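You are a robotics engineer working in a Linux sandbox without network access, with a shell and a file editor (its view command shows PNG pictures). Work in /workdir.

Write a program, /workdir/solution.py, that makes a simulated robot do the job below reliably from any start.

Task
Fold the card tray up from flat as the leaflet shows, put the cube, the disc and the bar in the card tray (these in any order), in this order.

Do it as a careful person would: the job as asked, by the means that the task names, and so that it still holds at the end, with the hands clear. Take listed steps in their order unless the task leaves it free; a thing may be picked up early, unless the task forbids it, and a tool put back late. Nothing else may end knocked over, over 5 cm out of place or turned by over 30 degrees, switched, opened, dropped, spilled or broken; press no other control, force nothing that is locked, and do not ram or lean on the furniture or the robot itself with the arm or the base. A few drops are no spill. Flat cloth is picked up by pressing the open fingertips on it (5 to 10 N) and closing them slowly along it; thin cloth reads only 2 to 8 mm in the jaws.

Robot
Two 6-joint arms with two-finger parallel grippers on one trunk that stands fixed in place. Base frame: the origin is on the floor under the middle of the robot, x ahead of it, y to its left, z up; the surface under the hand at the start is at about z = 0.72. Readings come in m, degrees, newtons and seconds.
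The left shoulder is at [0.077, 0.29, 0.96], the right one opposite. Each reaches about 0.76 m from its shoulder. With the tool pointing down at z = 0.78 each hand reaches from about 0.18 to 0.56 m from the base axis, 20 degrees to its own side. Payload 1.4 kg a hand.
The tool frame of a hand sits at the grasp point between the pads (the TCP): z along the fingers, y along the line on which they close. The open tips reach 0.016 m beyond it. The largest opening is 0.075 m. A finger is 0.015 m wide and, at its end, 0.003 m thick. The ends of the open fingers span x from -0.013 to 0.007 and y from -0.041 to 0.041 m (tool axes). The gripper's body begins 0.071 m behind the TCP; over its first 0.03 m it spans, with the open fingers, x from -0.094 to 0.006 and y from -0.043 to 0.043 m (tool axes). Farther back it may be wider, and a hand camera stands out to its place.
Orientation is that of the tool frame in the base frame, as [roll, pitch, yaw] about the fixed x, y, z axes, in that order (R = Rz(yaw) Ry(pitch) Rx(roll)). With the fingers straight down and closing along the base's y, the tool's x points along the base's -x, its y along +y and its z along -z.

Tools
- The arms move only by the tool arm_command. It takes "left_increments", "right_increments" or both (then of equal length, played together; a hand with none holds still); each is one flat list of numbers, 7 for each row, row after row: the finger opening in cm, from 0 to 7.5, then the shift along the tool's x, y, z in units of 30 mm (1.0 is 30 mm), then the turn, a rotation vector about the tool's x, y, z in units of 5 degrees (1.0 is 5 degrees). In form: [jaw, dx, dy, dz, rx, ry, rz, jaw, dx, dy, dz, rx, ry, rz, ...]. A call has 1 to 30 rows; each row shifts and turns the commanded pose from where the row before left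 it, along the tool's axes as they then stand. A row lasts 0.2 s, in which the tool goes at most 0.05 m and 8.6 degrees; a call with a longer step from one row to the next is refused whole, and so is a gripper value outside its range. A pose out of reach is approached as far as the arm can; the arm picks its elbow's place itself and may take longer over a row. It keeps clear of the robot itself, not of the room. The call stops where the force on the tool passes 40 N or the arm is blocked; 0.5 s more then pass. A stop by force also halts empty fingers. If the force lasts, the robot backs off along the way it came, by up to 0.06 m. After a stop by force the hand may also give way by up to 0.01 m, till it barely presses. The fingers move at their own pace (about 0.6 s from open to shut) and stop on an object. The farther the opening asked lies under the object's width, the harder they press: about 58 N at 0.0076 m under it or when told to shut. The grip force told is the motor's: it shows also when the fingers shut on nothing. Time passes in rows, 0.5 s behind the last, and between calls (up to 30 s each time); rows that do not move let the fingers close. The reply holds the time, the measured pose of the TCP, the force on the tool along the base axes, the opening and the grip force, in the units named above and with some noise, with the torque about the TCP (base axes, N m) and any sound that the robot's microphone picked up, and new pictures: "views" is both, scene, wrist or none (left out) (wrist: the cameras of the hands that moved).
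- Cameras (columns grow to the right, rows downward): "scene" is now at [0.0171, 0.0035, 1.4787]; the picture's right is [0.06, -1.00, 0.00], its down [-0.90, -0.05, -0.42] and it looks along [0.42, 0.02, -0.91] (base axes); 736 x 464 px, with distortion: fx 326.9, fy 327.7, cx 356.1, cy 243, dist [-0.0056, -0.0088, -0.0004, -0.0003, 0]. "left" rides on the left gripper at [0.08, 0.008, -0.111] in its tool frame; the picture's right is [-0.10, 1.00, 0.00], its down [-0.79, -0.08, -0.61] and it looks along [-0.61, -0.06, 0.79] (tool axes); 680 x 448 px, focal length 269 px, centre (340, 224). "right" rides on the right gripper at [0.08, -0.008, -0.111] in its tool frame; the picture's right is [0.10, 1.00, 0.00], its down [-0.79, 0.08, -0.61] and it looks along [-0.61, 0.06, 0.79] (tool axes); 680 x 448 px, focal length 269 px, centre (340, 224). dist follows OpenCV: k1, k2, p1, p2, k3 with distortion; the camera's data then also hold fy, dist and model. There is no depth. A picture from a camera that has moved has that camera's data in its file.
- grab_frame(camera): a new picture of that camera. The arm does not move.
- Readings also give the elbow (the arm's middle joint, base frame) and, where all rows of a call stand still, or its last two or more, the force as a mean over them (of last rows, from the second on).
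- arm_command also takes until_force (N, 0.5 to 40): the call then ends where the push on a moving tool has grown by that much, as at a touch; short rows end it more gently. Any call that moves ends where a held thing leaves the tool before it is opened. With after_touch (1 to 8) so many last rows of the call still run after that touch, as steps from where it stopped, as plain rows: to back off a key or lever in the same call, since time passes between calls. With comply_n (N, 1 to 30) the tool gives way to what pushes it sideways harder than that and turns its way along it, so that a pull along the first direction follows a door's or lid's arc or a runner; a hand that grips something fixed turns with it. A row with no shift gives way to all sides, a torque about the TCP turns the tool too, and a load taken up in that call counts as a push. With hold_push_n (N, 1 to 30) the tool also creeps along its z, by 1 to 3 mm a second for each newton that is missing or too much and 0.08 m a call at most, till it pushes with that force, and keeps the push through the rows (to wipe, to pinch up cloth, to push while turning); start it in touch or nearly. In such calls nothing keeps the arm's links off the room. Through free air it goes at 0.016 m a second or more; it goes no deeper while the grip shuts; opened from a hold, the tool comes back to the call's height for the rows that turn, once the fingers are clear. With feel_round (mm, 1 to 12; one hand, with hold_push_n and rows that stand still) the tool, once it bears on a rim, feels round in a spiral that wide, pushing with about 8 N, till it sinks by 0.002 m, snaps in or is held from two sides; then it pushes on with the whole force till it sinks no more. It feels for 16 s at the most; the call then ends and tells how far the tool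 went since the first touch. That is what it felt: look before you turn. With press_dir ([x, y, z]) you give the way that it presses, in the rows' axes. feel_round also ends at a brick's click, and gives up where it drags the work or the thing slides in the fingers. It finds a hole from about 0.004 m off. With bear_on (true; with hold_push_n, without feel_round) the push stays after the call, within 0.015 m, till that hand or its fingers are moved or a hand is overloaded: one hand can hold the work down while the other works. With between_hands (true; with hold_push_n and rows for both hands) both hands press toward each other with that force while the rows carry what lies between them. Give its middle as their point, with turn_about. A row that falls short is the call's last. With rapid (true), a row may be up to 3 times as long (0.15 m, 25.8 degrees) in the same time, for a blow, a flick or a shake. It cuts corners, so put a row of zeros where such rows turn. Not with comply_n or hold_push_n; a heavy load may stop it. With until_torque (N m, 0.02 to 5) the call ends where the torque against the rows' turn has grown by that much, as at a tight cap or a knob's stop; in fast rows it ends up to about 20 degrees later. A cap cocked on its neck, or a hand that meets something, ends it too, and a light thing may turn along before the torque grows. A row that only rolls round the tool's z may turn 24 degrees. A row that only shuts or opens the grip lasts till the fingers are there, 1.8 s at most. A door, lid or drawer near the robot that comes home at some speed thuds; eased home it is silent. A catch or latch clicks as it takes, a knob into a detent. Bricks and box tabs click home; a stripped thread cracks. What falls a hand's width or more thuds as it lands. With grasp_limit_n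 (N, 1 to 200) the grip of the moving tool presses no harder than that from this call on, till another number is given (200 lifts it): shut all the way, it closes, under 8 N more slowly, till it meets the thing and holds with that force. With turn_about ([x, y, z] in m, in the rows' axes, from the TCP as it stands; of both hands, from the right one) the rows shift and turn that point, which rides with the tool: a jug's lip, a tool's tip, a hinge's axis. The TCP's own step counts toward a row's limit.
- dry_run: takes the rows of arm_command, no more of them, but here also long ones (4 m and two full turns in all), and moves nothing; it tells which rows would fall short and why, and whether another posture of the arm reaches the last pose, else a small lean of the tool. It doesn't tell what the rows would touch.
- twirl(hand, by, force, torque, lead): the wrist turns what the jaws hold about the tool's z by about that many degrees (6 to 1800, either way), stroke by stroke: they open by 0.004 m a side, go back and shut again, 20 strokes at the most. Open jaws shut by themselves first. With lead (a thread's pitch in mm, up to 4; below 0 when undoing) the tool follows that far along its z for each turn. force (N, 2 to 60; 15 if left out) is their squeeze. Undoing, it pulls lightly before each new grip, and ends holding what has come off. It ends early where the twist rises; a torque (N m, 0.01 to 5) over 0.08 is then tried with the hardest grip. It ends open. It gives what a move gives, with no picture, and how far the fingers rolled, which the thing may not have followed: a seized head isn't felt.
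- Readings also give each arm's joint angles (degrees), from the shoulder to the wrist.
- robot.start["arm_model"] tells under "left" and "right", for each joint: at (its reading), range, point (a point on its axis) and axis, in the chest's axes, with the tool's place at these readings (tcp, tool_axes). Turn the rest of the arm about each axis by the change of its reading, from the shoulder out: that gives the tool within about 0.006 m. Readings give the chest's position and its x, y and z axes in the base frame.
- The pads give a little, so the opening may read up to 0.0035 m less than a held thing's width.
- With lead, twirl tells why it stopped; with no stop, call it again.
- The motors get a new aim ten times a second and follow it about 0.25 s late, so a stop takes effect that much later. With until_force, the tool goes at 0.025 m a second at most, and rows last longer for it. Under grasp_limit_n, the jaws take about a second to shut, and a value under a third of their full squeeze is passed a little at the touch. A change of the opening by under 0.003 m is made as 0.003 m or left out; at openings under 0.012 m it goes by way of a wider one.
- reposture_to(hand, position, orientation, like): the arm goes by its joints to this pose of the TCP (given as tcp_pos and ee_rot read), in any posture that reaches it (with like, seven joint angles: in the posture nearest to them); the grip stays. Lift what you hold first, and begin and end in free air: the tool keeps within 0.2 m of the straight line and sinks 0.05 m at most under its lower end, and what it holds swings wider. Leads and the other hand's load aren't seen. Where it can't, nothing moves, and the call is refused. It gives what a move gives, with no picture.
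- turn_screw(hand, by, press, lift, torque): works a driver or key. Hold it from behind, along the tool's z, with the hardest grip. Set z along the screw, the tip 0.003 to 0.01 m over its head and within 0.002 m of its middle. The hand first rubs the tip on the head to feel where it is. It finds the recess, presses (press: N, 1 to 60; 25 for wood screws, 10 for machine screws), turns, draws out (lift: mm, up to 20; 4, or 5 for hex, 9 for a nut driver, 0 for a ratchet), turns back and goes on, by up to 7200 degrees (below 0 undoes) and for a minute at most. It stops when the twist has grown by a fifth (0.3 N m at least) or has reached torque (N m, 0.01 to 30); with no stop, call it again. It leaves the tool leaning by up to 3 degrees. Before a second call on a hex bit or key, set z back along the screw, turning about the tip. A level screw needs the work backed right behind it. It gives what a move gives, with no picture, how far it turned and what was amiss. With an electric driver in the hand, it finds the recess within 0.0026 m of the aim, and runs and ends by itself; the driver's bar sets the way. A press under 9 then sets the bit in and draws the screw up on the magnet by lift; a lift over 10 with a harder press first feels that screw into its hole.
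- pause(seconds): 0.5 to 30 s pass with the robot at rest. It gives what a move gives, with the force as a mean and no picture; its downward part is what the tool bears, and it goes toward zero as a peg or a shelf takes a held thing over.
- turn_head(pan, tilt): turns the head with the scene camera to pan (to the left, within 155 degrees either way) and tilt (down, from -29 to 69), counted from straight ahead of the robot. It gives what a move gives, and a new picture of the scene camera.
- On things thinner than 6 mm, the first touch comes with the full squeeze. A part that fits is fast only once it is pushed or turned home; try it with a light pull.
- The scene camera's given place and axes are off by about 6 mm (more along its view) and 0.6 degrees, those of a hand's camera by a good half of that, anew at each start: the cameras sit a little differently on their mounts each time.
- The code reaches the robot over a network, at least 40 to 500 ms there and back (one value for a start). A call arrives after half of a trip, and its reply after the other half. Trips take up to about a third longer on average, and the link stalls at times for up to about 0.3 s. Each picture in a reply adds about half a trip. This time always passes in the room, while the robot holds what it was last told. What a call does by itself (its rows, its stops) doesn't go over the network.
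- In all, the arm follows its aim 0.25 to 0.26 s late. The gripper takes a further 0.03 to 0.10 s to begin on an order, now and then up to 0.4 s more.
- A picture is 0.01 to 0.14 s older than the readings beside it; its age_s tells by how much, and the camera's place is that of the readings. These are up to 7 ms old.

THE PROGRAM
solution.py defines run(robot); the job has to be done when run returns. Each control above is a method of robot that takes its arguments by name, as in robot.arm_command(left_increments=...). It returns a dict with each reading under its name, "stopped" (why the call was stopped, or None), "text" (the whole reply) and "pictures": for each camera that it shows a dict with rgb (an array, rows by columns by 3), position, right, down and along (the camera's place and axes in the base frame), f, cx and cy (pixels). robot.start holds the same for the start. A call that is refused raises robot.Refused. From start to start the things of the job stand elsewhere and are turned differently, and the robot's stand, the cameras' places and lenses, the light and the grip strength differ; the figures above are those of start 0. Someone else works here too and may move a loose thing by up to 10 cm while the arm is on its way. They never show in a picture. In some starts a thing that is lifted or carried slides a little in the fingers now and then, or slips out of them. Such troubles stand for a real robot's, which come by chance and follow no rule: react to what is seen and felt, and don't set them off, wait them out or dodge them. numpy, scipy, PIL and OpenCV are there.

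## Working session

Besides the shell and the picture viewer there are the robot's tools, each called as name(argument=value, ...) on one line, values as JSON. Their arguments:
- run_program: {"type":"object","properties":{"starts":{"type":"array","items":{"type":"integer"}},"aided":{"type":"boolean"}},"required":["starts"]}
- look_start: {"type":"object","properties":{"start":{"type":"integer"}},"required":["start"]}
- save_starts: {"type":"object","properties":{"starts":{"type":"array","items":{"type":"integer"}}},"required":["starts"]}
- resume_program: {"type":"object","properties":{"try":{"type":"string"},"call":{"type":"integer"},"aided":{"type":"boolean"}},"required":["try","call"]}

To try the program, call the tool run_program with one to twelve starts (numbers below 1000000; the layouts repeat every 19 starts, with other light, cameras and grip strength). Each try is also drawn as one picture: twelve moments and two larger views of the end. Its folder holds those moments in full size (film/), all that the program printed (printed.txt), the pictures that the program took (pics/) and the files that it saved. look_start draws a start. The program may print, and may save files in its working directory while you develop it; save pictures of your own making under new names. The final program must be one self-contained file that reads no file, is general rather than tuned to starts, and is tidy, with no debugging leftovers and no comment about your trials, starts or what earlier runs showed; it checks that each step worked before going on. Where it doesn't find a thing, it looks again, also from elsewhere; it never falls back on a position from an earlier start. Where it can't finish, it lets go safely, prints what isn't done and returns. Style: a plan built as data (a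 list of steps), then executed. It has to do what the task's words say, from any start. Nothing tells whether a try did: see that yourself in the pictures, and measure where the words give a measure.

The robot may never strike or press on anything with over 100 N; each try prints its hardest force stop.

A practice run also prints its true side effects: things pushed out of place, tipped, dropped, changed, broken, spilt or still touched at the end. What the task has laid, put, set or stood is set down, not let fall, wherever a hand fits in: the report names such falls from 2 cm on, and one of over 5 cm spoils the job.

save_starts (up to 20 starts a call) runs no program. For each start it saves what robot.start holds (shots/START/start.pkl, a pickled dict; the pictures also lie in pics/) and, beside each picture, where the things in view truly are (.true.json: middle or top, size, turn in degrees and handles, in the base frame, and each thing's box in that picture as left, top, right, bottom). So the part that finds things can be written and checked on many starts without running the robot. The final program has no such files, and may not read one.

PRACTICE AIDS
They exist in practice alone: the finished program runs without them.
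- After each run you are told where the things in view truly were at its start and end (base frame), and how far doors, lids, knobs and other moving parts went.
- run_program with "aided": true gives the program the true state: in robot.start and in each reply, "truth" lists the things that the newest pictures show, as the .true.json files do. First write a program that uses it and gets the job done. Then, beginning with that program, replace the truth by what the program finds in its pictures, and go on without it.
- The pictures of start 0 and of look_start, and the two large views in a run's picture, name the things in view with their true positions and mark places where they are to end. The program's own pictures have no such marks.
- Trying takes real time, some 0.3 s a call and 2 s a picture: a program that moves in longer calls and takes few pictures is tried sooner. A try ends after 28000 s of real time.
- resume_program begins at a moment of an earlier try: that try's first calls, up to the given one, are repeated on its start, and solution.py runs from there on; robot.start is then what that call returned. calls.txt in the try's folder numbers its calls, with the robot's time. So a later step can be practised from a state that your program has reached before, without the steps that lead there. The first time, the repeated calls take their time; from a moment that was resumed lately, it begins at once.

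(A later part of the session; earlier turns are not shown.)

```bash
cd /workdir/dev; cat f8_job.py
```

```text
# ---------------------------------------------------------------------------------------------------- the job

HEAD_POSES = ((-12, 58), (-22, 64), (0, 52))        # pan and tilt
SLOTS = {Bar: (0,), Cube: (49, -49), Disc: (49, -49)}       # where along the tray each part may go


class Job:
    """What is known of the things on the table, and the actions that change them."""

    def __init__(self, robot):
        self.hands = Hands(robot)
        self.arms = self.hands.arms[::-1]
        self.table = self.tray = self.leaflet = None
        self.parts, self.placed, self.clicks = {}, set(), defaultdict(list)
        self.tries, self.mishaps = Counter(), Counter()
        self.calibrated, self.inspected, self.head_poses = False, False, cycle(HEAD_POSES)

    def around(self, *ignored):
        """The boxes that hold the things on the table, apart from those named."""
        return boxes_of(thing for thing in (self.leaflet, self.tray, *self.parts.values()) if thing and thing not in ignored)

    def away(self):
        return [arm for arm in self.arms if norm(arm.aim - PARKED[arm.hand]) > 0.1]

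    def park(self, busy=None):
        for arm in sorted(set(self.away()) - {busy}, key=lambda arm: -arm.tip(arm.q)[0][2]):
            self.hands.travel(arm, PARKED[arm.hand], OPEN, self.around())

    def let_go(self):
        for arm in sorted(self.away(), key=lambda arm: arm is not self.hands.mover):
            with suppress(Trouble):
                self.hands.withdraw(arm)

    # ------------------------------------------------------------------------------------------------ looking

    def survey(self):
        """Finds the table, the flat blank, the leaflet and the parts."""
        for arm in self.away():
            self.hands.travel(arm, np.r_[arm.aim[0], PARKED[arm.hand][1:]], OPEN, [])
        self.park()
        self.hands.call('turn_head', **dict(zip(('pan', 'tilt'), next(self.head_poses))))
        scene = self.hands.view('scene')
        self.table = table_top(scene)
        self.leaflet = locate(scene, scene.paper(), Leaflet((*self.table.middle, -135)), 0.35, np.arange(-60, 61, 5))[0]
        blank, quality = fit_tray([scene], Tray((*self.table.middle, -135)), [{}], 0.35, np.arange(-88, 90, 4))
        if quality < 0.45:
            raise Trouble('the blank is not to be seen')
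        self.tray = blank
        self.find_parts(scene)

    def find_parts(self, view, kinds=PARTS):
        """Notes where the view shows these parts on the table."""
        free = cv2.erode(view.outline(self.table)[0], np.ones((3, 3))) * view.without(boxes_of([self.leaflet, self.tray]))
        guesses = [kind((*self.table.middle, 0)) for kind in kinds if kind not in self.placed]
        while guesses:
            finds = [locate(view, view.part(guess) * free, guess, self.table.span, np.arange(0, guess.period, 15)) for guess in guesses]
            part, score = max(finds, key=lambda pair: pair[1])
            if score < 0.55:
                break
            self.parts[type(part)], free = part, free * view.without(part.boxes())
            guesses = [guess for guess in guesses if guess.name != part.name]

    def calibrate(self):
        """Shows the blank to each hand's camera from many sides, and fits the errors of the arms and cameras to it."""
        shots, tips = [(self.hands.cameras['scene'], self.hands.view('scene'), self.tray)], []
        for arm in self.arms:
            aims, _, seen = viewpoints(arm, self.tray.points(), self.around())
            aims, picks, points = aims[seen > 0.6 * seen.max(initial=0)], [PARKED[arm.hand]], []
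            for _ in range(min(8, len(aims))):
                picks.append(aims[norm((aims[:, None] - picks) * (2, 1, 1, 1, 1, 0.5)).min(1).argmax()])
            for aim in sorted(picks[1:], key=lambda aim: aim[5]):
                with suppress(Trouble):
                    self.hands.travel(arm, aim, OPEN, self.around())
                view = self.hands.view(arm.hand)
                shots.append((arm, view, locate(view, view.card(), self.tray, 0.05, np.arange(-12, 13, 4))[0]))
                points.append([fingertip(view.light, guess) for guess in arm.fingertips(view, arm.errors)])
            points = [pair for pair in points if all(point is not None for point in pair)]
            tips += [(arm, view, np.median(points, 0))] if points else []
            self.park()
        before = self.tray
        self.look()
        if norm(self.tray.points() - before.points()).max() > 0.005:
            raise Trouble('the blank was moved meanwhile')
        for reach in (14, 5):
            edges = [(carrier, view, trace(view, blank, reach)) for carrier, view, blank in shots]
            self.tray, misses = calibrate([edge for edge in edges if len(edge[2][0]) > 20], tips, self.tray)
            for carrier, view, _ in shots:
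                view.pos, view.R = carrier.camera(view, carrier.errors)
            shots = [(carrier, view, self.tray) for carrier, view, _ in shots]
        if len(misses) < 9 or np.median(misses) > 1:
            raise Trouble('the pictures of the blank do not agree')
        self.calibrated, self.table = True, table_top(shots[0][1])
        self.leaflet = climb(fitness(shots[0][1], shots[0][1].paper()), self.leaflet)
        self.find_parts(shots[0][1])

    def gaze(self, arm, points, frame=None):
        """A list with a hand camera's view of the points, if the arm can get one; with a frame, from over its x axis."""
        aims, eyes, seen = viewpoints(arm, points, self.around())
        if not len(aims):
            return []
        aside = np.abs(frame.local(eyes)[:, 1]) / 200 if frame else norm(eyes - points.mean(0))
        self.hands.travel(arm, aims[np.argmax(seen - aside - norm(aims - arm.aim) / 1000)], OPEN, self.around())
        return [self.hands.view(arm.hand)]

    def look(self, arms=(), outcomes=({},)):
        """Measures the tray's place and creases anew, in views of these hands' cameras and of the scene camera."""
        corners = np.concatenate([np.arange(len(Tray.FLAT)), *[CARRIED[crease] for crease in outcomes[0]] * 3])
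        views = []
        for arms, span, turn in ((arms, 0.05, 15), ((), 0.25, 88), (self.arms, 0.25, 88)):
            for arm in arms:
                views += self.gaze(arm, self.tray.points()[corners], self.tray.frame)
                self.park()
            self.park()
            scene = self.hands.view('scene')
            tray, quality = fit_tray(views + [scene], self.tray, outcomes, span, np.arange(-turn, turn + 1, 5))
            if quality > 0.5:
                self.note_tray(tray)
                return self.find_parts(scene)
        raise Trouble('the tray is not to be seen')

    def note_tray(self, tray):
        """An end counts as locked if it stands closed and has clicked twice, or stays so when it is pressed again."""
        for kind in self.placed:
            part = self.parts[kind]
            place = tray.frame.world(self.tray.frame.local(part.frame.origin))
            self.parts[kind] = kind((*place[:2], part.frame.yaw + tray.frame.yaw - self.tray.frame.yaw))
        closed = [('locked', end) for end in SIGNS if tray.angles['outer', end] > 75]
        self.tray = tray.marked(*[('square', side) for side in SIGNS if tray.angles['wall', side] > SQUARE],
                                *[mark for mark in closed if len(self.clicks[mark]) + self.tries[mark] > 2])

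    def seek(self, kind):
        """Searches for a part with the scene camera turned anew, and then with the hands' cameras in the tray and on the table."""
        self.hands.call('turn_head', **dict(zip(('pan', 'tilt'), next(self.head_poses))))
        self.find_parts(self.hands.view('scene'))
        for arm in self.arms:
            for view in [] if kind in self.parts else self.gaze(arm, self.tray.points(), self.tray.frame):
                seen = self.spot(view, kind(self.tray.frame.pose), 0.09)
                self.parts |= {kind: seen} if self.inside(seen) else {}
            self.park()
        middle = np.r_[self.table.middle, TABLE]
        for arm, corner in product(self.arms[::-1], (middle, *self.table.points()[::len(self.table.points()) // 5 or 1])):
            if kind in self.parts:
                break
            for view in self.gaze(arm, (corner + middle) / 2 + cuboid(0.1, 0.1, 0)):
                self.find_parts(view, [kind])
            self.park()

    def spot(self, view, part, span=0.04):
        """The part as a hand's camera shows it near its expected place, or None."""
        others = [other for kind, other in self.parts.items() if kind in self.placed]
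        evidence = view.part(part) * view.without(boxes_of(others))
        seen, score = locate(view, evidence, part, span, np.arange(-part.period / 2, part.period / 2, 7.5))
        return (seen.changed(UP * (part.frame.yaw - seen.frame.yaw)) if isinstance(part, Disc) else seen) if score > 0.55 else None

    def inside(self, part):
        return bool(part) and np.all(np.abs(self.tray.frame.local(part.frame.origin)[:2]) < (90, 58))

    def approach(self, arm, stop, thing):
        """Brings a hand to its first stop over a thing."""
        self.hands.travel(arm, arm.solve(*placed([stop], thing.frame))[0][0], 0 if stop.grip else stop.gap, self.around())

    def check_tray(self, arm):
        """Makes sure, from the hand that is about to touch it, that the tray is still in its place."""
        view = self.hands.view(arm.hand)
        score = fitness(view, view.card())
        if score(self.tray) < 0.9 * score(climb(score, self.tray, sizes=(32, 16, 8))):
            raise Trouble('the tray is not where it was')

    # ------------------------------------------------------------------------------------------------ working

    @contextmanager
    def watching(self, arms, outcomes=({},)):
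        """Looks at the tray after an action, also if that was broken off."""
        try:
            yield
        except Trouble:
            self.let_go()
            self.park()
            self.look(arms, outcomes)
            raise
        self.look(arms, outcomes)

    def fold(self, stage):
        """Does one of the stage's works, unless the tray first has to be moved to where there is room for it."""
        boxes, works = self.around(self.tray), stage(self.tray)
        way = first(self.way(work, boxes) for work in works)
        cramped = clearance(self.tray.frame.world(self.tray.cloud()), self.leaflet.boxes()) < 7
        plans = (self.plan_tray(ahead(stage, self.tray, work), margin) for margin in (10, 5) for work in works)
        move = (cramped or not way) and first(plans)
        if move:
            self.move_tray(*move)
        elif way:
            self.do(*way)
        else:
            raise Trouble('there is no room to go on')

    def way(self, work, boxes):
        """How to do a work on the tray where it lies, or None. After two mishaps in a row the next ways come first."""
        skip = self.mishaps[work.mark] // 2 * len(work.folds) // 3 % len(work.folds)
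        work = replace(work, folds=work.folds[skip:] + work.folds[:skip])
        fold, k, held = choose(self.arms, work, self.tray.frame.pose[None], boxes, 3)[0]
        return (work, self.arms[k], work.folds[fold], work.holds[held]) if fold >= 0 else None

    def do(self, work, arm, stops, holding):
        holder, self.hands.heard = self.hands.other(arm), self.clicks[work.mark]
        self.tray.marks -= {work.mark}
        self.mishaps[work.mark] += 1
        with self.watching([arm], work.outcomes):
            if holding:
                self.approach(holder, holding[0], self.tray)
                self.check_tray(holder)
                self.hands.follow(holder, self.tray.frame, holding[1:])
                slid = holder.tip(holder.q)[0] - self.tray.frame.world(holding[-1].place)
                self.tray = self.tray.changed(slid * (1, 1, 0))
            self.approach(arm, stops[0], self.tray)
            if not holding:
                self.check_tray(arm)
            self.tries[work.mark] += 1
            self.hands.follow(arm, self.tray.frame, stops[1:])
            self.mishaps[work.mark] = 0
            if work.mark in Tray.CREASES:           # an ear is hard to see, but it was felt in the grip all the way
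                self.tray = self.tray.marked(work.mark)
            if holding:
                self.hands.follow(holder, self.tray.frame, holding[:1])
                self.hands.travel(holder, PARKED[holder.hand], OPEN, self.around())

    def plan_tray(self, works, margin):
        """A move of the tray to where as many as may be of these works can be done in turn, or None."""
        boxes, grips = self.around(self.tray), tray_grips(self.tray)
        places = grid(*TRAY_AREA, self.tray.frame.yaw + np.arange(0, 1 if grips[0][2].press else 360, 10))
        frames, prospects = Frame(places), []
        gaps = clearance(frames.world(self.tray.cloud()), boxes)
        free = (self.table.inside(frames.world(FOOTPRINT)).min(1) > 0) & (gaps > 5 + margin)
        goals, costs = places[free], np.maximum(1 - gaps[free] / 35, 0)
        for work in works:
            choice = choose(self.arms, work, goals, boxes, margin)[:, 0]
            if not np.any(choice >= 0):
                break
            goals, costs = goals[choice >= 0], (costs + choice / len(work.folds))[choice >= 0]
            prospects.append((goals, costs))
        return first(find_move(self.arms, self.tray, grips, *prospect, places[free], boxes, (40, 75)) for prospect in prospects[::-1])

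    def move_tray(self, arm, grip, goal, lift):
        with self.watching([arm]):
            self.approach(arm, grip[0], self.tray)
            self.check_tray(arm)
            self.hands.follow(arm, WORLD, carry(grip, self.tray.frame.pose, goal, lift)[1:])
            self.tray = self.tray.changed(goal - self.tray.frame.pose)

    def plan_part(self, part):
        """A move of the part into the tray, or to where it is better reached, or None."""
        boxes, cloud = self.around(part, self.tray) + self.tray.boxes()[1:], part.cloud()
        yaws = [yaw for yaw in range(0, 360, 15) if np.abs(cloud @ rz(yaw)[0]).max() < 24]
        spots = grid(SLOTS[type(part)], (0, -12, 12), yaws)
        goals = self.tray.frame.world(spots) * (1, 1, 0) + (spots + self.tray.frame.yaw) * UP
        fits, costs = clearance(Frame(goals).world(cloud), boxes) > 9, np.abs(spots[:, 1]) / 60
        stations = part.frame.pose + grid(*[np.arange(-0.24, 0.25, 0.03)] * 2, np.arange(-90, 91, 30))
        points = Frame(stations).world(cloud)
        free = (self.table.inside(points).min(1) > 20) & (clearance(points, self.around(part)) > 40)
        return find_move(self.arms, part, part_grips(part), goals[fits], costs[fits], stations[free], boxes, (68,), far_grips(part))

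    def put(self, kind):
        """Takes a part into the tray, or a stage nearer to it."""
        if kind not in self.parts:
            self.seek(kind)
        for _ in range(5):
            if kind not in self.parts:
                raise Trouble(f'the {kind.name} is not to be seen')
            part = self.parts[kind]
            move = self.plan_part(part)
            if not move and self.inside(part):
                return self.placed.add(kind)
            if not move:
                del self.parts[kind]
                raise Trouble(f'the {kind.name} cannot be reached')
            arm, grip, goal, lift = move
            self.park(arm)
            self.approach(arm, grip[0], part)
            seen = self.spot(self.hands.view(arm.hand), part)
            self.parts.pop(kind)
            self.parts |= {kind: seen} if seen else {}
            if seen and norm(seen.points() - part.points()).max() < 0.008:
                break
        else:
            raise Trouble(f'the {kind.name} does not stay in its place')
        deeper = [stop.moved(-UP * min(2 * self.tries[kind.name], 6), np.eye(3)) for stop in grip]       # after each grip that missed
        stops = carry(deeper, seen.frame.pose, goal, lift)
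        self.tries[kind.name] += 1
        with self.watching([]):
            self.hands.follow(arm, WORLD, stops[:-4])
            try:
                if self.inside(kind(goal)):
                    self.check_tray(arm)
            except Trouble:
                self.hands.follow(arm, WORLD, carry(deeper, goal, seen.frame.pose, lift)[3:])
                raise
            self.hands.follow(arm, WORLD, stops[-4:])
            self.parts[kind], self.tries[kind.name] = kind(goal), 0
            seen = self.spot(self.hands.view(arm.hand), kind(goal))
            if self.inside(seen):
                self.parts[kind] = seen
                self.placed.add(kind)

    def inspect(self):
        """Looks over the table once more, and puts in again a part that is found outside the tray."""
        self.look()
        inside, self.parts, self.placed = self.parts, {}, set()
        self.find_parts(self.hands.view('scene'))
        outside, self.parts = list(self.parts), inside | self.parts
        self.placed, self.inspected = set(PARTS) - set(outside), not outside
        for kind in outside:
            self.put(kind)


# ---------------------------------------------------------------------------------------------------- the plan

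@dataclass
class Step:
    aim: str
    done: callable              # tells of the job whether the aim is reached
    act: callable               # brings the job a move nearer to it
    moves: int                  # how many of these it may take


def folding(aim, moves):
    return Step(aim, lambda job: not STAGES[aim](job.tray), partial(Job.fold, stage=STAGES[aim]), moves)


def putting(kind):
    return Step(f'put the {kind.name} in the tray', lambda job: kind in job.placed, partial(Job.put, kind=kind), 8)


PLAN = [Step('find the blank', lambda job: job.tray, Job.survey, 4),
        Step('learn where the hands truly are', lambda job: job.calibrated, Job.calibrate, 3),
        folding('stand the long walls up', 24),
        folding('crease the long walls square', 8),
        folding('swing the ears in', 14),
        folding('roll the ends over and lock their tabs', 16),
        *[putting(kind) for kind in PARTS],
        Step('see that no part is left outside', lambda job: job.inspected, Job.inspect, 6)]


def carry_out(job, plan):
    """Takes the steps in order; gives those that are left undone."""
    for number, step in enumerate(plan):
        for _ in range(step.moves):
            if step.done(job):
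                break
            try:
                step.act(job)
            except Trouble as trouble:
                print(f'{step.aim}: {trouble}')
                job.let_go()
                with suppress(Trouble):
                    job.park()
        if not step.done(job):
            return plan[number:]
    return []


def run(robot):
    undone = carry_out(Job(robot), PLAN)
    print('Not done: ' + '; '.join(step.aim for step in undone) if undone else 'The tray is folded and holds the three parts.')
```

```bash
cd /workdir/dev; cat f7_plan.py
```

```text
# ---------------------------------------------------------------------------------------------------- planning

FOOTPRINT = np.concatenate([cuboid(98, 62, 0), cuboid(145, 40, 0)])      # what of the tray has to lie on the table
TRAY_AREA = np.arange(0.29, 0.52, 0.02), np.arange(-0.24, 0.07, 0.02)    # where the two hands can work on it
# Where a hand's camera may look from: the hand's heading off the arm's, its tilt and roll, and the distance.
GAZES = grid(np.arange(-100, 101, 20), np.arange(-10, 51, 10), (-20, 0, 20), (0.22, 0.28))
SIGHT = unit(np.array([-0.4, 0, 0.92]))             # a line of sight past the fingertips, in tool axes


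def first(findings):
    return next(filter(None, findings), None)


def apart(poses, others):
    return norm(wrap(poses - others) * (1, 1, 0.002))


def boxes_of(things):
    return [box for thing in things for box in thing.boxes()]


def clearance(points, boxes):
    """For rows of points, how many mm each row keeps from all boxes."""
    return np.min([box.distance(points).min(-1) for box in boxes], 0) * 1000


def able(arm, stops, poses, boxes, least):
    """The joint aims for stops on a thing at each of its poses, and whether they all have reach and room to spare."""
    q, spare = arm.solve(*placed(stops, Frame(poses)))
    ok = spare.min(1) > least
    ok[ok] = arm.room(q[ok], np.array([stop.gap for stop in stops]), boxes).min(1) > least
    return q, ok


def choose(arms, work, poses, boxes, least):
    """For each pose of the tray, the first way to do the work there: the numbers of fold, arm and hold, or -1."""
    choice, holds = np.full((len(poses), 3), -1), {}
    for (i, fold), (k, arm) in product(enumerate(work.folds), enumerate(arms)):
        left = np.flatnonzero(choice[:, 0] < 0)
        q, ok = able(arm, fold, poses[left], boxes, least)
        for j, held in enumerate(work.holds if ok.any() else []):
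            both = ok & (choice[left, 0] < 0)
            if held:
                if (k, j) not in holds:
                    holds[k, j] = able(arms[1 - k], held, poses, boxes, least)
                both &= holds[k, j][1][left]
                others = arms[1 - k].balls(holds[k, j][0][left[both], -1:], held[-1].gap)
                both[both] = arm.room(q[both], np.array([stop.gap for stop in fold]), [], others).min(1) > 0
            choice[left[both]] = i, k, j
    return choice


def carries(arms, thing, grips, goals, costs, boxes, lifts):
    """Ways to take the thing to one of the goals, the cheapest first: the arm, grip, goal and lift."""
    start, offers = thing.frame.pose, []
    goals = np.column_stack([goals[:, :2], start[2] + wrap(goals[:, 2] - start[2])])
    costs = costs + norm(goals[:, :2] - start[:2]) * 2 + np.abs(goals[:, 2] - start[2]) / 150
    for (rank, grip), arm in product(enumerate(grips), arms):
        if able(arm, grip, start[None], boxes, 3)[1][0]:
            fits = np.flatnonzero(np.abs(goals[:, 2] - start[2]) < (1 if grip[2].press else 360))
            fits = fits[able(arm, grip, goals[fits], boxes, 3)[1]]
            offers += [(costs[k] + rank / len(grips), arm, grip, goals[k]) for k in fits[np.argsort(costs[fits])[:40]]]
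    cloud = thing.cloud()
    for _, arm, grip, goal in sorted(offers, key=lambda offer: offer[0])[:400]:
        for lift in [0] if grip[2].press else lifts:
            swept = Frame(np.linspace(start, goal, 16)).world(cloud + UP * max(lift - thing.droop, 0))
            if clearance(swept[2:], boxes + [SHELF]).min() > 6 and able(arm, carry(grip, start, goal, lift), WORLD.pose[None], boxes, 2)[1][0]:
                yield arm, grip, goal, lift


def find_move(arms, thing, grips, goals, costs, stations, boxes, lifts, fetching=()):
    """A carry to one of the goals, or else to a station from which another carry leads there, or None."""
    direct = first(carries(arms, thing, grips, goals, costs, boxes, lifts))
    if direct:
        return direct
    onward, tried = np.full(len(stations), np.inf), [thing.frame.pose]
    for (rank, grip), arm in product(enumerate(grips), arms):
        if able(arm, grip, goals, boxes, 3)[1].any():
            left = np.flatnonzero(np.isinf(onward))
            onward[left[able(arm, grip, stations[left], boxes, 10)[1]]] = 2 * rank / len(grips)
    useful = np.isfinite(onward) & (apart(stations, thing.frame.pose) > 0.04)
    for move in chain(*[carries(arms, thing, ways, stations[useful], onward[useful], boxes, (25, *lifts)) for ways in (grips, fetching)]):
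        if apart(move[2], tried).min() > 0.04:
            if first(carries(arms, thing.changed(move[2] - thing.frame.pose), grips, goals, costs, boxes, lifts)):
                return move
            tried.append(move[2])


def viewpoints(arm, points, boxes):
    """Joint aims from which the hand's camera looks at these points, the camera's places and the shares in view."""
    turned, tilt, roll, distance = GAZES.T
    target = points.mean(0)
    R = tool(atan2(*(target - arm.chain.foot)[1::-1]) + turned, tilt, roll)
    eyes = target - R @ SIGHT * distance[:, None]
    q, spare = arm.solve(eyes - R @ arm.lens[0], R)
    right, down, along = np.moveaxis((points - eyes[:, None]) @ (R @ arm.lens[1]), -1, 0)
    seen = ((np.abs(right) < 1.2 * along) & (down > -0.8 * along) & (down < 0.15 * along)).mean(1)
    ok = (spare > 8) & (arm.room(q, OPEN, boxes + [TOP]) > 30)
    return q[ok], eyes[ok], seen[ok]
```

```bash
cd /workdir/dev; cat f6_folds.py f5_move.py
```

```text
# ---------------------------------------------------------------------------------------------------- the folds
# Each fold is a list of stops in the tray's frame; those at an end are written for the end at +x.
# A crease springs back to about 0.6 of the angle that it is held at, so each is taken well past square.

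SQUARE = 82                                         # a wall that rests at this angle is creased enough


def on_wall(side, x, radius, angle):
    return np.array([x, side * (SIDE + radius * cos(angle)), CARD / 2 + radius * sin(angle)])


def along_wall(side, angle, axes):
    """The tool's axes with the fingers parallel to a long wall at this angle."""
    return rx(side * (angle - 90)) @ axes


def pinch_stops(side, x, y, axes):
    """Makes stops for the inner fingertip at a place on the base, with the hand rolled inward."""
    inner = -side * int(np.sign(axes[1, 1]))
    return lambda z, roll, gap, **more: Stop((x, side * y, z), rx(side * roll) @ axes, gap, inner, **more)


def pry(side, angle, x, axes):
    """Pins the base with one fingertip, pinches the wall's edge with the other and rolls the hand."""
    at, near = (pinch_stops(side, x, SIDE - y, axes) for y in (11, 8))
    wide, sure = WALL * cos(angle) + 18, np.interp(angle, (3, 11), (15, 27))
    rolls = [*np.linspace(-3, sure, 2 + int(sure / 10)), sure + 4, sure + 8]
    return [at(85, -3, wide), at(12 + angle, -3, wide, pace=14, rest=1, settle=True), at(-3, -3, wide, pace=4, press=25),
            *[near(-3, roll, wide - 12, pace=7, press=25, squeeze=10, wait=12 * (roll >= sure)) for roll in rolls],
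            near(1, rolls[-1], 72, rest=3), at(15, rolls[-1], 72), at(85, 0, 72)]


def erect(side, angle, x, axes):
    """Slides a finger under the pried wall, grips its faces and turns it over."""
    scoop, outer = np.clip(angle + 35, 59, 85), side * int(np.sign(axes[1, 1]))
    under = np.maximum(on_wall(side, x, 25, angle) + (0, side * 21 * sin(scoop), 1.5 - 21 * cos(scoop)), (-np.inf, -np.inf, 3))
    beside, R = under + (0, side * 10, 0), along_wall(side, scoop, axes)

    def at(radius, angle, gap=CARD, **more):
        return Stop(on_wall(side, x, radius, angle), along_wall(side, angle, axes), gap, **more)

    return [Stop(beside - 95 * R[:, 2], R, 40, outer), Stop(beside + 4 * UP, R, 40, outer, pace=12, rest=1, settle=True),
            Stop(under, R, 20, outer, pace=4, rest=1), at(25, scoop, grip=FIRM, pace=4, rest=3),
            *[at(31, a, grip=FIRM, pace=15, press=10, wait=15 * (a == 122)) for a in (90, 106, 122, 98, 74)],
            at(31, 74, 40, rest=3), at(90, 74, 40)]


def take_wall(side, angle, x, axes):
    """The stops above a standing wall, around it and gripping it."""
    around = Stop(on_wall(side, x, 26, angle), along_wall(side, angle, axes), 36, pace=12)
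    return (replace(around, place=on_wall(side, x, 95, angle), pace=22), replace(around, rest=1, settle=True),
            replace(around, gap=CARD, grip=FIRM, rest=4))


def crease(side, angle, x, axes, angles=(98, 114, 130, 146, 126, 106)):
    """Grips the standing wall and holds it far over for a while."""
    def at(radius, angle, gap=CARD, **more):
        return Stop(on_wall(side, x, radius, angle), along_wall(side, angle, axes), gap, **more)

    return [*take_wall(side, angle, x, axes), *[at(23, a, grip=FIRM, pace=15, wait=30 * (a > 140)) for a in (*angles, 87)],
            at(24, 87, 40, rest=3), at(90, 87, 40)]


def straighten(side, angle, x, axes):
    """Brings back a creased wall that has been pushed outward."""
    return crease(side, angle, x, axes, (96, 96))


def pitch(side, angle, x, axes):
    """Stands the tray on its end panel, which bends that panel's crease, and sets it down again."""
    (above, around, gripping), hinge = take_wall(side, angle, x, axes), np.array([END_CREASES['outer'], 0, 0])
    tipped = [replace(gripping.moved(hinge - ry(b) @ hinge + UP * b / 40, ry(b)), rest=b in (0, 68)) for b in (17, 34, 51, 68, 51, 34, 17, 0)]
    return [above, around, gripping, *tipped, replace(around, rest=3, settle=False), above]


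def swing_ear(side, wall, angle, heading, tilt):
    """Grips an ear lightly and swings it in about its crease."""
    radius = 44 if heading else 38

    def at(angle, gap=CARD, z=28, lean=88, **more):
        upright = rx(side * (lean - 90))
        place = upright @ (radius * cos(angle), -side * radius * sin(angle), z) + (EAR, side * SIDE, CARD / 2)
        return Stop(place, upright @ tool(heading - side * max(angle, 8), tilt), gap, **more)

    return [at(angle, 36, 100, wall), at(angle, 36, lean=wall, pace=12, rest=1, settle=True), at(max(angle, 8), grip=12, pace=5, rest=4),
            *[at(a, grip=12, pace=19, wait=30 * (a == 152)) for a in (*range(32, 153, 24), 132, 112, 90) if a > angle],
            at(90, 30, rest=3), at(90, 30, 100)]


def roll_over(angles, heading, tilt):
    """Raises the end panel, rolls it over the ears with the leading finger and pinches its tabs into their slots."""
    lead, outer = int(sin(heading)), angles[0]

    def at(x, z, roll, gap, finger=lead, **more):
        return Stop((x, -5 * lead, z), ry(roll) @ tool(heading, tilt), gap, finger, **more)

    if sum(angles[1:]) < 45:
        behind = 116 + 112 * cos(outer)
        stops = [at(behind, 130, 20, 12), at(behind, 111 * sin(outer) - 30, 20, 12, pace=15, rest=1, settle=True)]
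        stops += [at(102 + 109 * cos(a), 111 * sin(a) - np.interp(a, (30, 90), (30, 20)), 20, 12, pace=9) for a in np.linspace(outer, 90, 5)]
        stops += [at(92, 91, 20, 40, pace=6), at(83, 89, 20, 40, pace=5), at(75, 84, 20, 40, pace=5), at(69, 77, 20, 40, pace=5),
                  at(66, 68, 20, 46, pace=5), at(65, 59, 20, 48, pace=5)]
    else:                                           # it has sprung back: the other finger raises it, and the top is creased anew
        behind = 112 + 53 * cos(outer)
        stops = [at(behind, 110, 34, 60, -lead), at(behind, 42 * sin(outer), 34, 60, -lead, pace=12, rest=1, settle=True)]
        stops += [at(97 + 48 * cos(a), 3 + 44 * sin(a), 34, 60, -lead, pace=7) for a in np.linspace(outer, 90, 4)]
        stops += [at(97, 54, 34, 15, -lead, pace=4, rest=2), at(97, 36, 34, 15, -lead, pace=3, rest=2, wait=5),
                  at(97, 46, 34, 15, -lead, pace=4), at(97, 40, 25, 44, -lead, pace=4)]
    stops += [at(64, 50, 15, 47, pace=7), at(66, 41, 10, 44, pace=7), at(68, 24, 4, 38, pace=5), at(68, 9, 0, 34, pace=5, rest=1),
              at(95, 13, 0, 9, 0, grip=35, pace=2.2, rest=3, wait=10, centre=True)]
    for gap in (7.8, 7, 8.4, 6, 7.5):               # a light pinch holds the tabs over their slots and draws them down
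        stops += [at(95, 18, 0, 14, 0, rest=4, until_click=True), at(95, 18, 0, gap, 0, rest=4, until_click=True),
                  at(95, 5, 0, gap, 0, pace=1.3, rest=1, wait=1, until_click=True)]
    return stops + [at(95, 10, 0, 35, 0, rest=4), at(95, 85, 0, 35, 0), *lock(heading, tilt)]


def lock(heading, tilt):
    """Presses on the rolled end, in its middle and over its inner wall, so that the tabs go home."""
    def at(x, z, **more):
        return Stop((x, -3 * sin(heading), z), tool(heading, tilt), 0, grip=FIRM, **more)

    return [at(94, 66, rest=4, settle=True), at(94, 47, pace=4, rest=2, press=25), at(94, 66, pace=10),
            at(91, 66, rest=1, settle=True), at(91, 47, pace=4, rest=2, press=25), at(91, 100)]


def hold(x, heading, tilt):
    """Holds the tray down with open fingers."""
    at = partial(Stop, R=tool(heading, tilt), gap=40)
    return [at((x, 0, 130)), at((x, 0, 14), pace=15, rest=1, settle=True), at((x, 0, 2), pace=3, press=20)]


@dataclass
class Work:
    """A piece of work on the tray, with the ways to do it in the order of preference."""
    folds: list                 # lists of stops for the working hand
    outcomes: list              # the angles that it may leave; first the wanted ones
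    holds: tuple = ((),)        # lists of stops for the other hand, if that has to hold the tray
    mark: tuple = None          # the mark that it is to earn for the tray


def at_end(end, ways):
    return [[stop.moved(0, rz(90 - 90 * end)) for stop in stops] for stops in ways]


def stances(tilts, xs=(0, 30, -30, 60, -60)):
    return [(x, tool(heading, tilt)) for tilt, x, heading in product(tilts, xs, (180, 0))]


def between(tray, crease, wanted):
    return [{crease: angle} for angle in np.linspace(wanted, tray.angles[crease], 2 + int(abs(wanted - tray.angles[crease]) / 25))]


def wall_work(tray, side):
    angle, square = tray.angles['wall', side], straighten if ('square', side) in tray.marks else crease
    fold, result = (pry, angle + 13) if angle < 21 else (erect, 72) if angle < 57 else (square, 87)
    folds = [fold(side, angle, *stance) for stance in stances((5, 13, 21, 29))]
    return Work(folds, between(tray, ('wall', side), result), mark=('square', side))


def ear_work(tray, end, side):
    ear = ('ear', end, side)
    folds = [swing_ear(side * end, tray.angles['wall', side], min(tray.angles[ear], 60), heading, tilt)
             for tilt, heading in product((10, 18, 26), (180, 0))]
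    holds = [hold(-132, heading, tilt) for tilt, heading in product((24, 34), (40, -40, 10, -10, 70, -70))]
    return Work(at_end(end, folds), between(tray, ear, 90), at_end(end, holds), ear)


def pitch_work(tray, end):
    leans = (180, -20), (0, 20), (0, 32), (180, -9), (0, 44)
    folds = [pitch(side * end, tray.angles['wall', side], x, tool(*lean)) for lean, x, side in product(leans, (60, 40), SIGNS)]
    return Work(at_end(end, folds), between(tray, ('outer', end), 31))


def end_work(tray, end):
    creases = [(name, end) for name in END_CREASES]
    folds = [roll_over([tray.angles[c] for c in creases], heading, tilt) for tilt, heading in product((12, 20, 28), (90, -90))]
    holds = [hold(-55, heading, tilt) for tilt, heading in product((29, 22), (20, -20, 0, 40, -40))]
    outcomes = [dict(zip(creases, angles)) for angles in ((90, 90, 90), (52, 56, 37), (50, 3, 3), (31, 0, 0))]
    return Work(at_end(end, folds), outcomes, at_end(end, holds), ('locked', end))


# Each stage gives the works of its kind that can come next, the most urgent first; it is done when there are none.

def wall_stage(tray, least):
    sides = [side for side in SIGNS if tray.angles['wall', side] < least]
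    sides.sort(key=lambda side: (not 4 < tray.angles['wall', side] < 57, ('square', side) in tray.marks))
    return [wall_work(tray, side) for side in sides]


def ear_stage(tray):
    return [ear_work(tray, end, side) for end, side in product(SIGNS, SIGNS)
            if ('ear', end, side) not in tray.fixed() and tray.angles['top', end] < 30]


def end_stage(tray):
    ends = [end for end in SIGNS if ('locked', end) not in tray.marks]
    return (wall_stage(tray, 79) or ear_stage(tray) or [end_work(tray, end) for end in ends if tray.angles['outer', end] > 20]
            or [pitch_work(tray, end) for end in ends])


STAGES = {'stand the long walls up': partial(wall_stage, least=57), 'crease the long walls square': partial(wall_stage, least=SQUARE),
          'swing the ears in': ear_stage, 'roll the ends over and lock their tabs': end_stage}


def ahead(stage, tray, work):
    """This work and those that would follow it from its stage on, if each turns out as wanted."""
    stages = list(STAGES.values())
    while work:
        yield work
        tray = tray.changed(0, work.outcomes[0])
        tray = tray.marked(work.mark) if min(work.outcomes[0].values()) > SQUARE else tray
        work = next((work for later in stages[stages.index(stage):] for work in later(tray)), None)


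# ---------------------------------------------------------------------------------------------------- the grips
# A grip is three stops in a thing's frame: above it, around or just over it, and holding it.

def pressing(x, R):
    """A hold by friction, to slide the flat blank along; it cannot turn it."""
    at = partial(Stop, R=R, gap=70)
    return at((x, 0, 75)), at((x, 0, 11), pace=12, rest=1), at((x, 0, 0), pace=4, press=14)


def tray_grips(tray):
    walls = [(side, tray.angles['wall', side]) for side in SIGNS if tray.angles['wall', side] > 50]
    holds = [take_wall(*wall, *stance) for stance in stances((10, 22, 34), (0, 35, -35)) + stances((0, 15, 30, 42), (55, -55)) for wall in walls]
    slides = [pressing(x, tool(heading, tilt)) for tilt, x, heading in product((5, 20), (0, 40, -40), range(0, 360, 45))]
    return holds + slides * (len(walls) < 2)


def part_grip(part, heading, tilt, spin=0, along=0, play=24):
    """The more the hand leans, the higher it takes the part, so that its camera clears the table."""
    height = np.interp(tilt, (51, 56), (part.size[2] / 3 - 0.5, part.size[2] - 7))
    around = Stop(rz(heading) @ (tilt / 5 - 4, 0, 0) + (along, 0, height), tool(heading, tilt) @ rz(spin),
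                  min(part.size[1] + play, OPEN), pace=10)
    return (replace(around, place=around.place + UP * 65, pace=22), replace(around, rest=1, settle=tilt < 52),
            replace(around, gap=part.size[1], grip=FIRM, rest=5))


def part_grips(part):
    askew = [0] if isinstance(part, Disc) else [0, 15, -15]
    return [part_grip(part, heading + off, tilt)
            for tilt, off, heading in product((0, 12, 24, 34, 44, 51), askew, range(0, 360, max(part.period, 30)))]


def far_grips(part):
    """Grips at the end of the arms' reach, by which a part may turn in the fingers; they only serve to fetch it nearer."""
    headings = sorted(range(0, 360, 5), key=lambda heading: abs(wrap(heading, part.period)))
    if not isinstance(part, Bar):
        return [part_grip(part, heading, tilt, play=OPEN) for tilt, heading in product((44, 51, 55), headings)]
    return [part_grip(part, heading, tilt, spin, -along * np.sign(cos(heading)), 24 if spin else 40)
            for tilt, spin, along in ((44, 0, 22), (51, 0, 24), (55, 0, 26), (57, 25, 28), (57, -25, 28), (60, 25, 30), (60, -25, 30))
            for heading in headings if abs(wrap(heading, 180)) <= 45]


def carry(grip, start, goal, lift):
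    """The stops, in the world's frame, that take a thing from one pose to another."""
    above, around, holding = grip
    poses = np.linspace(start, goal, 2 + int(max(norm(goal[:2] - start[:2]) / 0.04, abs(goal[2] - start[2]) / 20)))

    def at(stop, pose, z=0, **more):
        return replace(stop.moved((*pose[:2] * 1000, z), rz(pose[2])), **more)

    return [*[at(stop, start) for stop in grip], *[at(holding, pose, lift, pace=13 if lift else 7, rest=0) for pose in poses],
            at(holding, goal, lift / 5, pace=13, rest=0), at(holding, goal, pace=4, rest=1), at(around, goal, rest=3, settle=False),
            at(above, goal)]


# ---------------------------------------------------------------------------------------------------- moving

FIRM = 200                                          # the grip without a limit
FRICTION = np.array([0.07, 0.22, 0.12, 0.42, 0.4, 0.5])     # the degrees by which the joints trail what they are told
STIFFNESS = 2.5                                     # N for each mm that a hand is aimed below what it bears on


@dataclass
class Stop:
    """A waypoint in a thing's frame."""
    place: tuple                # of the point between the fingertips
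    R: np.ndarray               # the tool's axes
    gap: float                  # the opening, in mm
    finger: int = 0             # with 1 or -1, place is that of the fingertip on this side
    pace: float = 22            # mm for each row on the way here; a degree counts as 3 mm
    rest: int = 0               # rows that stand still here
    grip: float = 0             # the fingers shut with this force; gap is then only what is expected
    squeeze: float = 0          # or they close in steps until they press with this force, and then stay as they are
    press: float = 0            # the hand bears down with this force
    wait: float = 0             # seconds to stay here
    settle: bool = False        # the hand is brought exactly here, in free air
    centre: bool = False        # the stops that follow shift to where the shut fingers have found the card
    until_click: bool = False   # left out once the tabs have clicked

    def tcp(self):
        return self.place - self.R @ (TIP * 1000 + (0, self.finger * (self.gap / 2 + 1), 0))

    def moved(self, shift, R):
        return replace(self, place=R @ self.place + shift, R=R @ self.R)


def placed(stops, frame):
    """The TCP's places and axes in the world at these stops; for an array of frames, a row of them for each."""
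    return frame.world([stop.tcp() for stop in stops]), frame.R[..., None, :, :] @ np.array([stop.R for stop in stops])


class Hands:
    """Moves the arms, one at a time, and takes pictures."""

    def __init__(self, robot):
        self.robot, self.heard, self.mover = robot, [], None
        self.arms = [Arm(robot.start, hand) for hand in HANDS]
        self.cameras = {'scene': Head(), **dict(zip(HANDS, self.arms))}

    def other(self, arm):
        return self.arms[arm is self.arms[0]]

    def call(self, control, **arguments):
        try:
            reply = getattr(self.robot, control)(**arguments)
        except self.robot.Refused as refusal:
            raise Trouble(str(refusal))
        if 'left_tcp_pos' in reply:
            for arm in self.arms:
                arm.read(reply)
        self.heard += ['click'] * reply['text'].count('click')
        return reply

    def view(self, camera):
        """A new picture, without what the arms hide."""
        view = self.cameras[camera].view(self.call('grab_frame', camera=camera)['pictures'][camera])
        view.hide_shelf()
        for arm in self.arms:
            view.hide(arm.balls(arm.q, arm.width), RADII + 0.003)
        return view

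    def halt(self, arm, reply):
        """Makes the robot hold an arm where a reply has read it, unless it does so already."""
        arm.halt()
        if 'now the measured one' not in reply['text']:
            with suppress(self.robot.Refused):
                self.robot.reposture_to(hand=arm.hand, position=reply[f'{arm.hand}_tcp_pos'], orientation=reply[f'{arm.hand}_ee_rot'],
                                        like=reply[f'{arm.hand}_joint angles'])

    def play(self, arm, rows, limit=FIRM, free=True, **options):
        """Plays rows of six joint aims and an opening, making up for friction if the joints are free to follow.

        Fingers that are not told to grip may lose touch on the way.
        """
        self.mover = arm
        while len(rows):
            chunk, rows = rows[:30], rows[30:]
            slacks = list(accumulate(np.diff(chunk[:, :6], axis=0, prepend=[arm.aim]), initial=arm.slack,
                                     func=lambda slack, step: np.clip(slack + step * free, -FRICTION, FRICTION)))[1:]
            told = chunk[:, :6] + slacks + arm.lead
            p, R = arm.chain.forward(np.vstack([arm.told, told]))[:2]
            back = R[:-1].swapaxes(1, 2)
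            steps = np.column_stack([chunk[:, 6] / 10, apply(back, np.diff(p, axis=0)) / 0.03, rotvec(back @ R[1:]) / 5])
            options[f'{arm.hand}_increments'] = steps.round(6).ravel().tolist()
            reply, other = self.call('arm_command', grasp_limit_n=limit, **options), self.other(arm)
            arm.aim, arm.jaw, arm.told, arm.slack, bearing = chunk[-1, :6], chunk[-1, 6], told[-1], slacks[-1], other.aim
            for halted in self.arms if reply['stopped'] else [arm] if 'out of reach' in reply['text'] else []:
                self.halt(halted, reply)
            slipped = re.search(r'row (\d+).*left the tool', reply['stopped'] or '')
            if slipped and arm.jaw:
                self.play(other, np.array([[*bearing, other.jaw]]))
                self.mover, rows = arm, np.vstack([chunk[int(slipped[1]) - 1:], rows])
            elif arm.aim is arm.q:
                raise Trouble(f'the {arm.hand} arm was held up: {reply["stopped"] or "out of reach"}')

    def line(self, arm, start, p, R, stop):
        """The rows from an earlier row straight to a pose of the TCP."""
        (p0, R0), jaw = arm.true(np.array(start[:6]))[:2], start[6] or stop.gap
        turning = rotvec(R @ R0.T)
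        count = int(1 + max(max(1000 * norm(p - p0), 3 * norm(turning)) / stop.pace, norm(turning) / 6.5))
        share = np.minimum(np.arange(1, count + stop.rest + 1) / count, 1)[:, None]
        q, spare = arm.solve(p0 + share * (p - p0), Rotation.from_rotvec(share * turning, degrees=True).as_matrix() @ R0)
        if spare.min() < -3:
            raise Trouble(f'the {arm.hand} hand cannot reach')
        return np.hstack([q, (jaw + share * (stop.gap - jaw) * (not stop.squeeze)) * (not stop.grip)])

    def settle(self, arm):
        """Leads the joints by what they fall short of their aims."""
        for _ in range(3):
            if norm(arm.tip(arm.q)[0] - arm.tip(arm.aim)[0]) > 0.0015:
                arm.lead = np.clip(arm.lead + 0.8 * (arm.aim - arm.q), -2.5, 2.5)
                self.play(arm, np.tile([*arm.aim, arm.jaw], (3, 1)))

    def bear(self, arm, p, R, stop, sink):
        """Aims deeper or less deep below a pose until the hand presses as it should; gives that depth."""
        stiffness = STIFFNESS
        for _ in range(6):
            missing = stop.press - arm.push
            if abs(missing) > 3:
                sink += np.clip(missing / stiffness, -5, 5) / 1000
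                self.play(arm, self.line(arm, [*arm.aim, arm.jaw], p - UP * sink, R, replace(stop, rest=0)), stop.grip or FIRM, free=False)
                stiffness *= 1.6 if missing * (stop.press - arm.push) < 0 else 1
        return sink

    def follow(self, arm, frame, stops):
        """Goes from stop to stop in straight lines, in as few calls as what is to be felt and done there allows."""
        rows, sink, shift = [], 0.0, 0.0
        for before, stop, following, p, R in zip(stops[:1] + stops, stops, stops[1:] + [None], *placed(stops, frame)):
            if stop.until_click and len(self.heard) > 1:
                continue
            p = p + shift
            rows.append(self.line(arm, rows[-1][-1] if rows else [*arm.aim, arm.jaw], p - UP * sink * (stop.press > 0), R, stop))
            if not (following is None or stop.press or stop.wait or stop.settle or stop.grip > before.grip or stop.grip > following.grip):
                continue
            self.play(arm, np.concatenate(rows), stop.grip or FIRM)
            rows = []
            for _ in range(3):
                if stop.grip > before.grip and arm.grip < 2:        # the fingers are still on their way
                    self.play(arm, np.tile([*arm.aim, 0], (3, 1)), stop.grip)
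            if stop.grip and stop.gap and not stop.gap * 0.3 < arm.width < stop.gap + 8:
                raise Trouble(f'the {arm.hand} hand does not hold what it should')
            if stop.settle:
                self.settle(arm)
            if stop.press:
                sink = self.bear(arm, p, R, stop, sink)
            while stop.squeeze > before.squeeze and arm.jaw > stop.gap + (2 if arm.grip > stop.squeeze else -4):
                self.play(arm, np.array([[*arm.aim, arm.jaw - 3.2]]))
            if stop.wait:
                self.call('pause', seconds=stop.wait)
            if stop.centre:
                shift = shift + R[:, 1] * (R[:, 1] @ (arm.tip(arm.q)[0] - arm.tip(arm.aim)[0]))

    def travel(self, arm, goal, jaw, boxes):
        """Goes by the joints to an aim, by way of another where something is in the way."""
        other = self.other(arm)
        room = partial(arm.room, jaw=max(jaw, arm.width), boxes=boxes + [TOP], others=other.balls(other.q, other.width))
        share = np.linspace(0, 1, 16)[:, None]
        wanted = np.minimum(20, np.concatenate([room(arm.aim) - 2 + 40 * share, room(goal) - 2 + 40 * share[::-1]])[:, 0])
        detours = np.random.default_rng(0).normal(size=(400, 6)) * np.linspace(0, 1, 400)[:, None] * (30, 30, 30, 30, 15, 40)
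        for via in (arm.aim + goal) / 2 + detours:
            way = np.concatenate([arm.aim + share * (via - arm.aim), via + share * (goal - via)])
            if arm.spare(via) > min(3, arm.spare(arm.aim)) and np.all(room(way) >= wanted):
                break
        else:
            raise Trouble(f'the {arm.hand} arm finds no free way')
        p, R = arm.chain.forward(way)[:2]
        lengths = np.maximum(norm(np.diff(p, axis=0)) / 0.035, norm(rotvec(R[:-1].swapaxes(1, 2) @ R[1:])) / 6.5)
        lengths = np.maximum(lengths, np.abs(np.diff(way, axis=0)).max(1) / 6)
        marks = np.cumsum(np.r_[0, lengths + 1e-9])
        steps = np.r_[np.linspace(0, marks[-1], int(marks[-1]) + 2)[1:], marks[-1], marks[-1]]
        self.play(arm, np.column_stack([*[np.interp(steps, marks, joint) for joint in way.T], np.full(len(steps), jaw)]))
        if norm(arm.true(arm.q)[0] - arm.true(goal)[0]) > 0.025:
            raise Trouble(f'the {arm.hand} arm did not get there')

    def withdraw(self, arm):
        """Sets down what a hand may hold, opens it a little and draws it back out of the work."""
        here, R = arm.tip(arm.q)
        if arm.jaw == 0 and arm.width > 1.5:
            with suppress(Trouble):
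                down = self.line(arm, [*arm.aim, 0], here * (1, 1, 0) + UP * TABLE - R @ TIP, R, Stop(here, R, 0, pace=4, grip=FIRM))
                self.play(arm, down, until_force=8)
            here, R = arm.tip(arm.q)
        loose = Stop(WORLD.local(here), R, np.clip(arm.width + 14, 30, OPEN), rest=4)
        self.follow(arm, WORLD, [loose])
        for way in (-R[:, 2], UP, unit(UP - R[:, 2] + unit(arm.chain.foot - here))) if loose.place[2] < 120 else ():
            with suppress(Trouble):
                return self.follow(arm, WORLD, [replace(loose, place=loose.place + way * (130 - loose.place[2]), pace=12, rest=0)])
```

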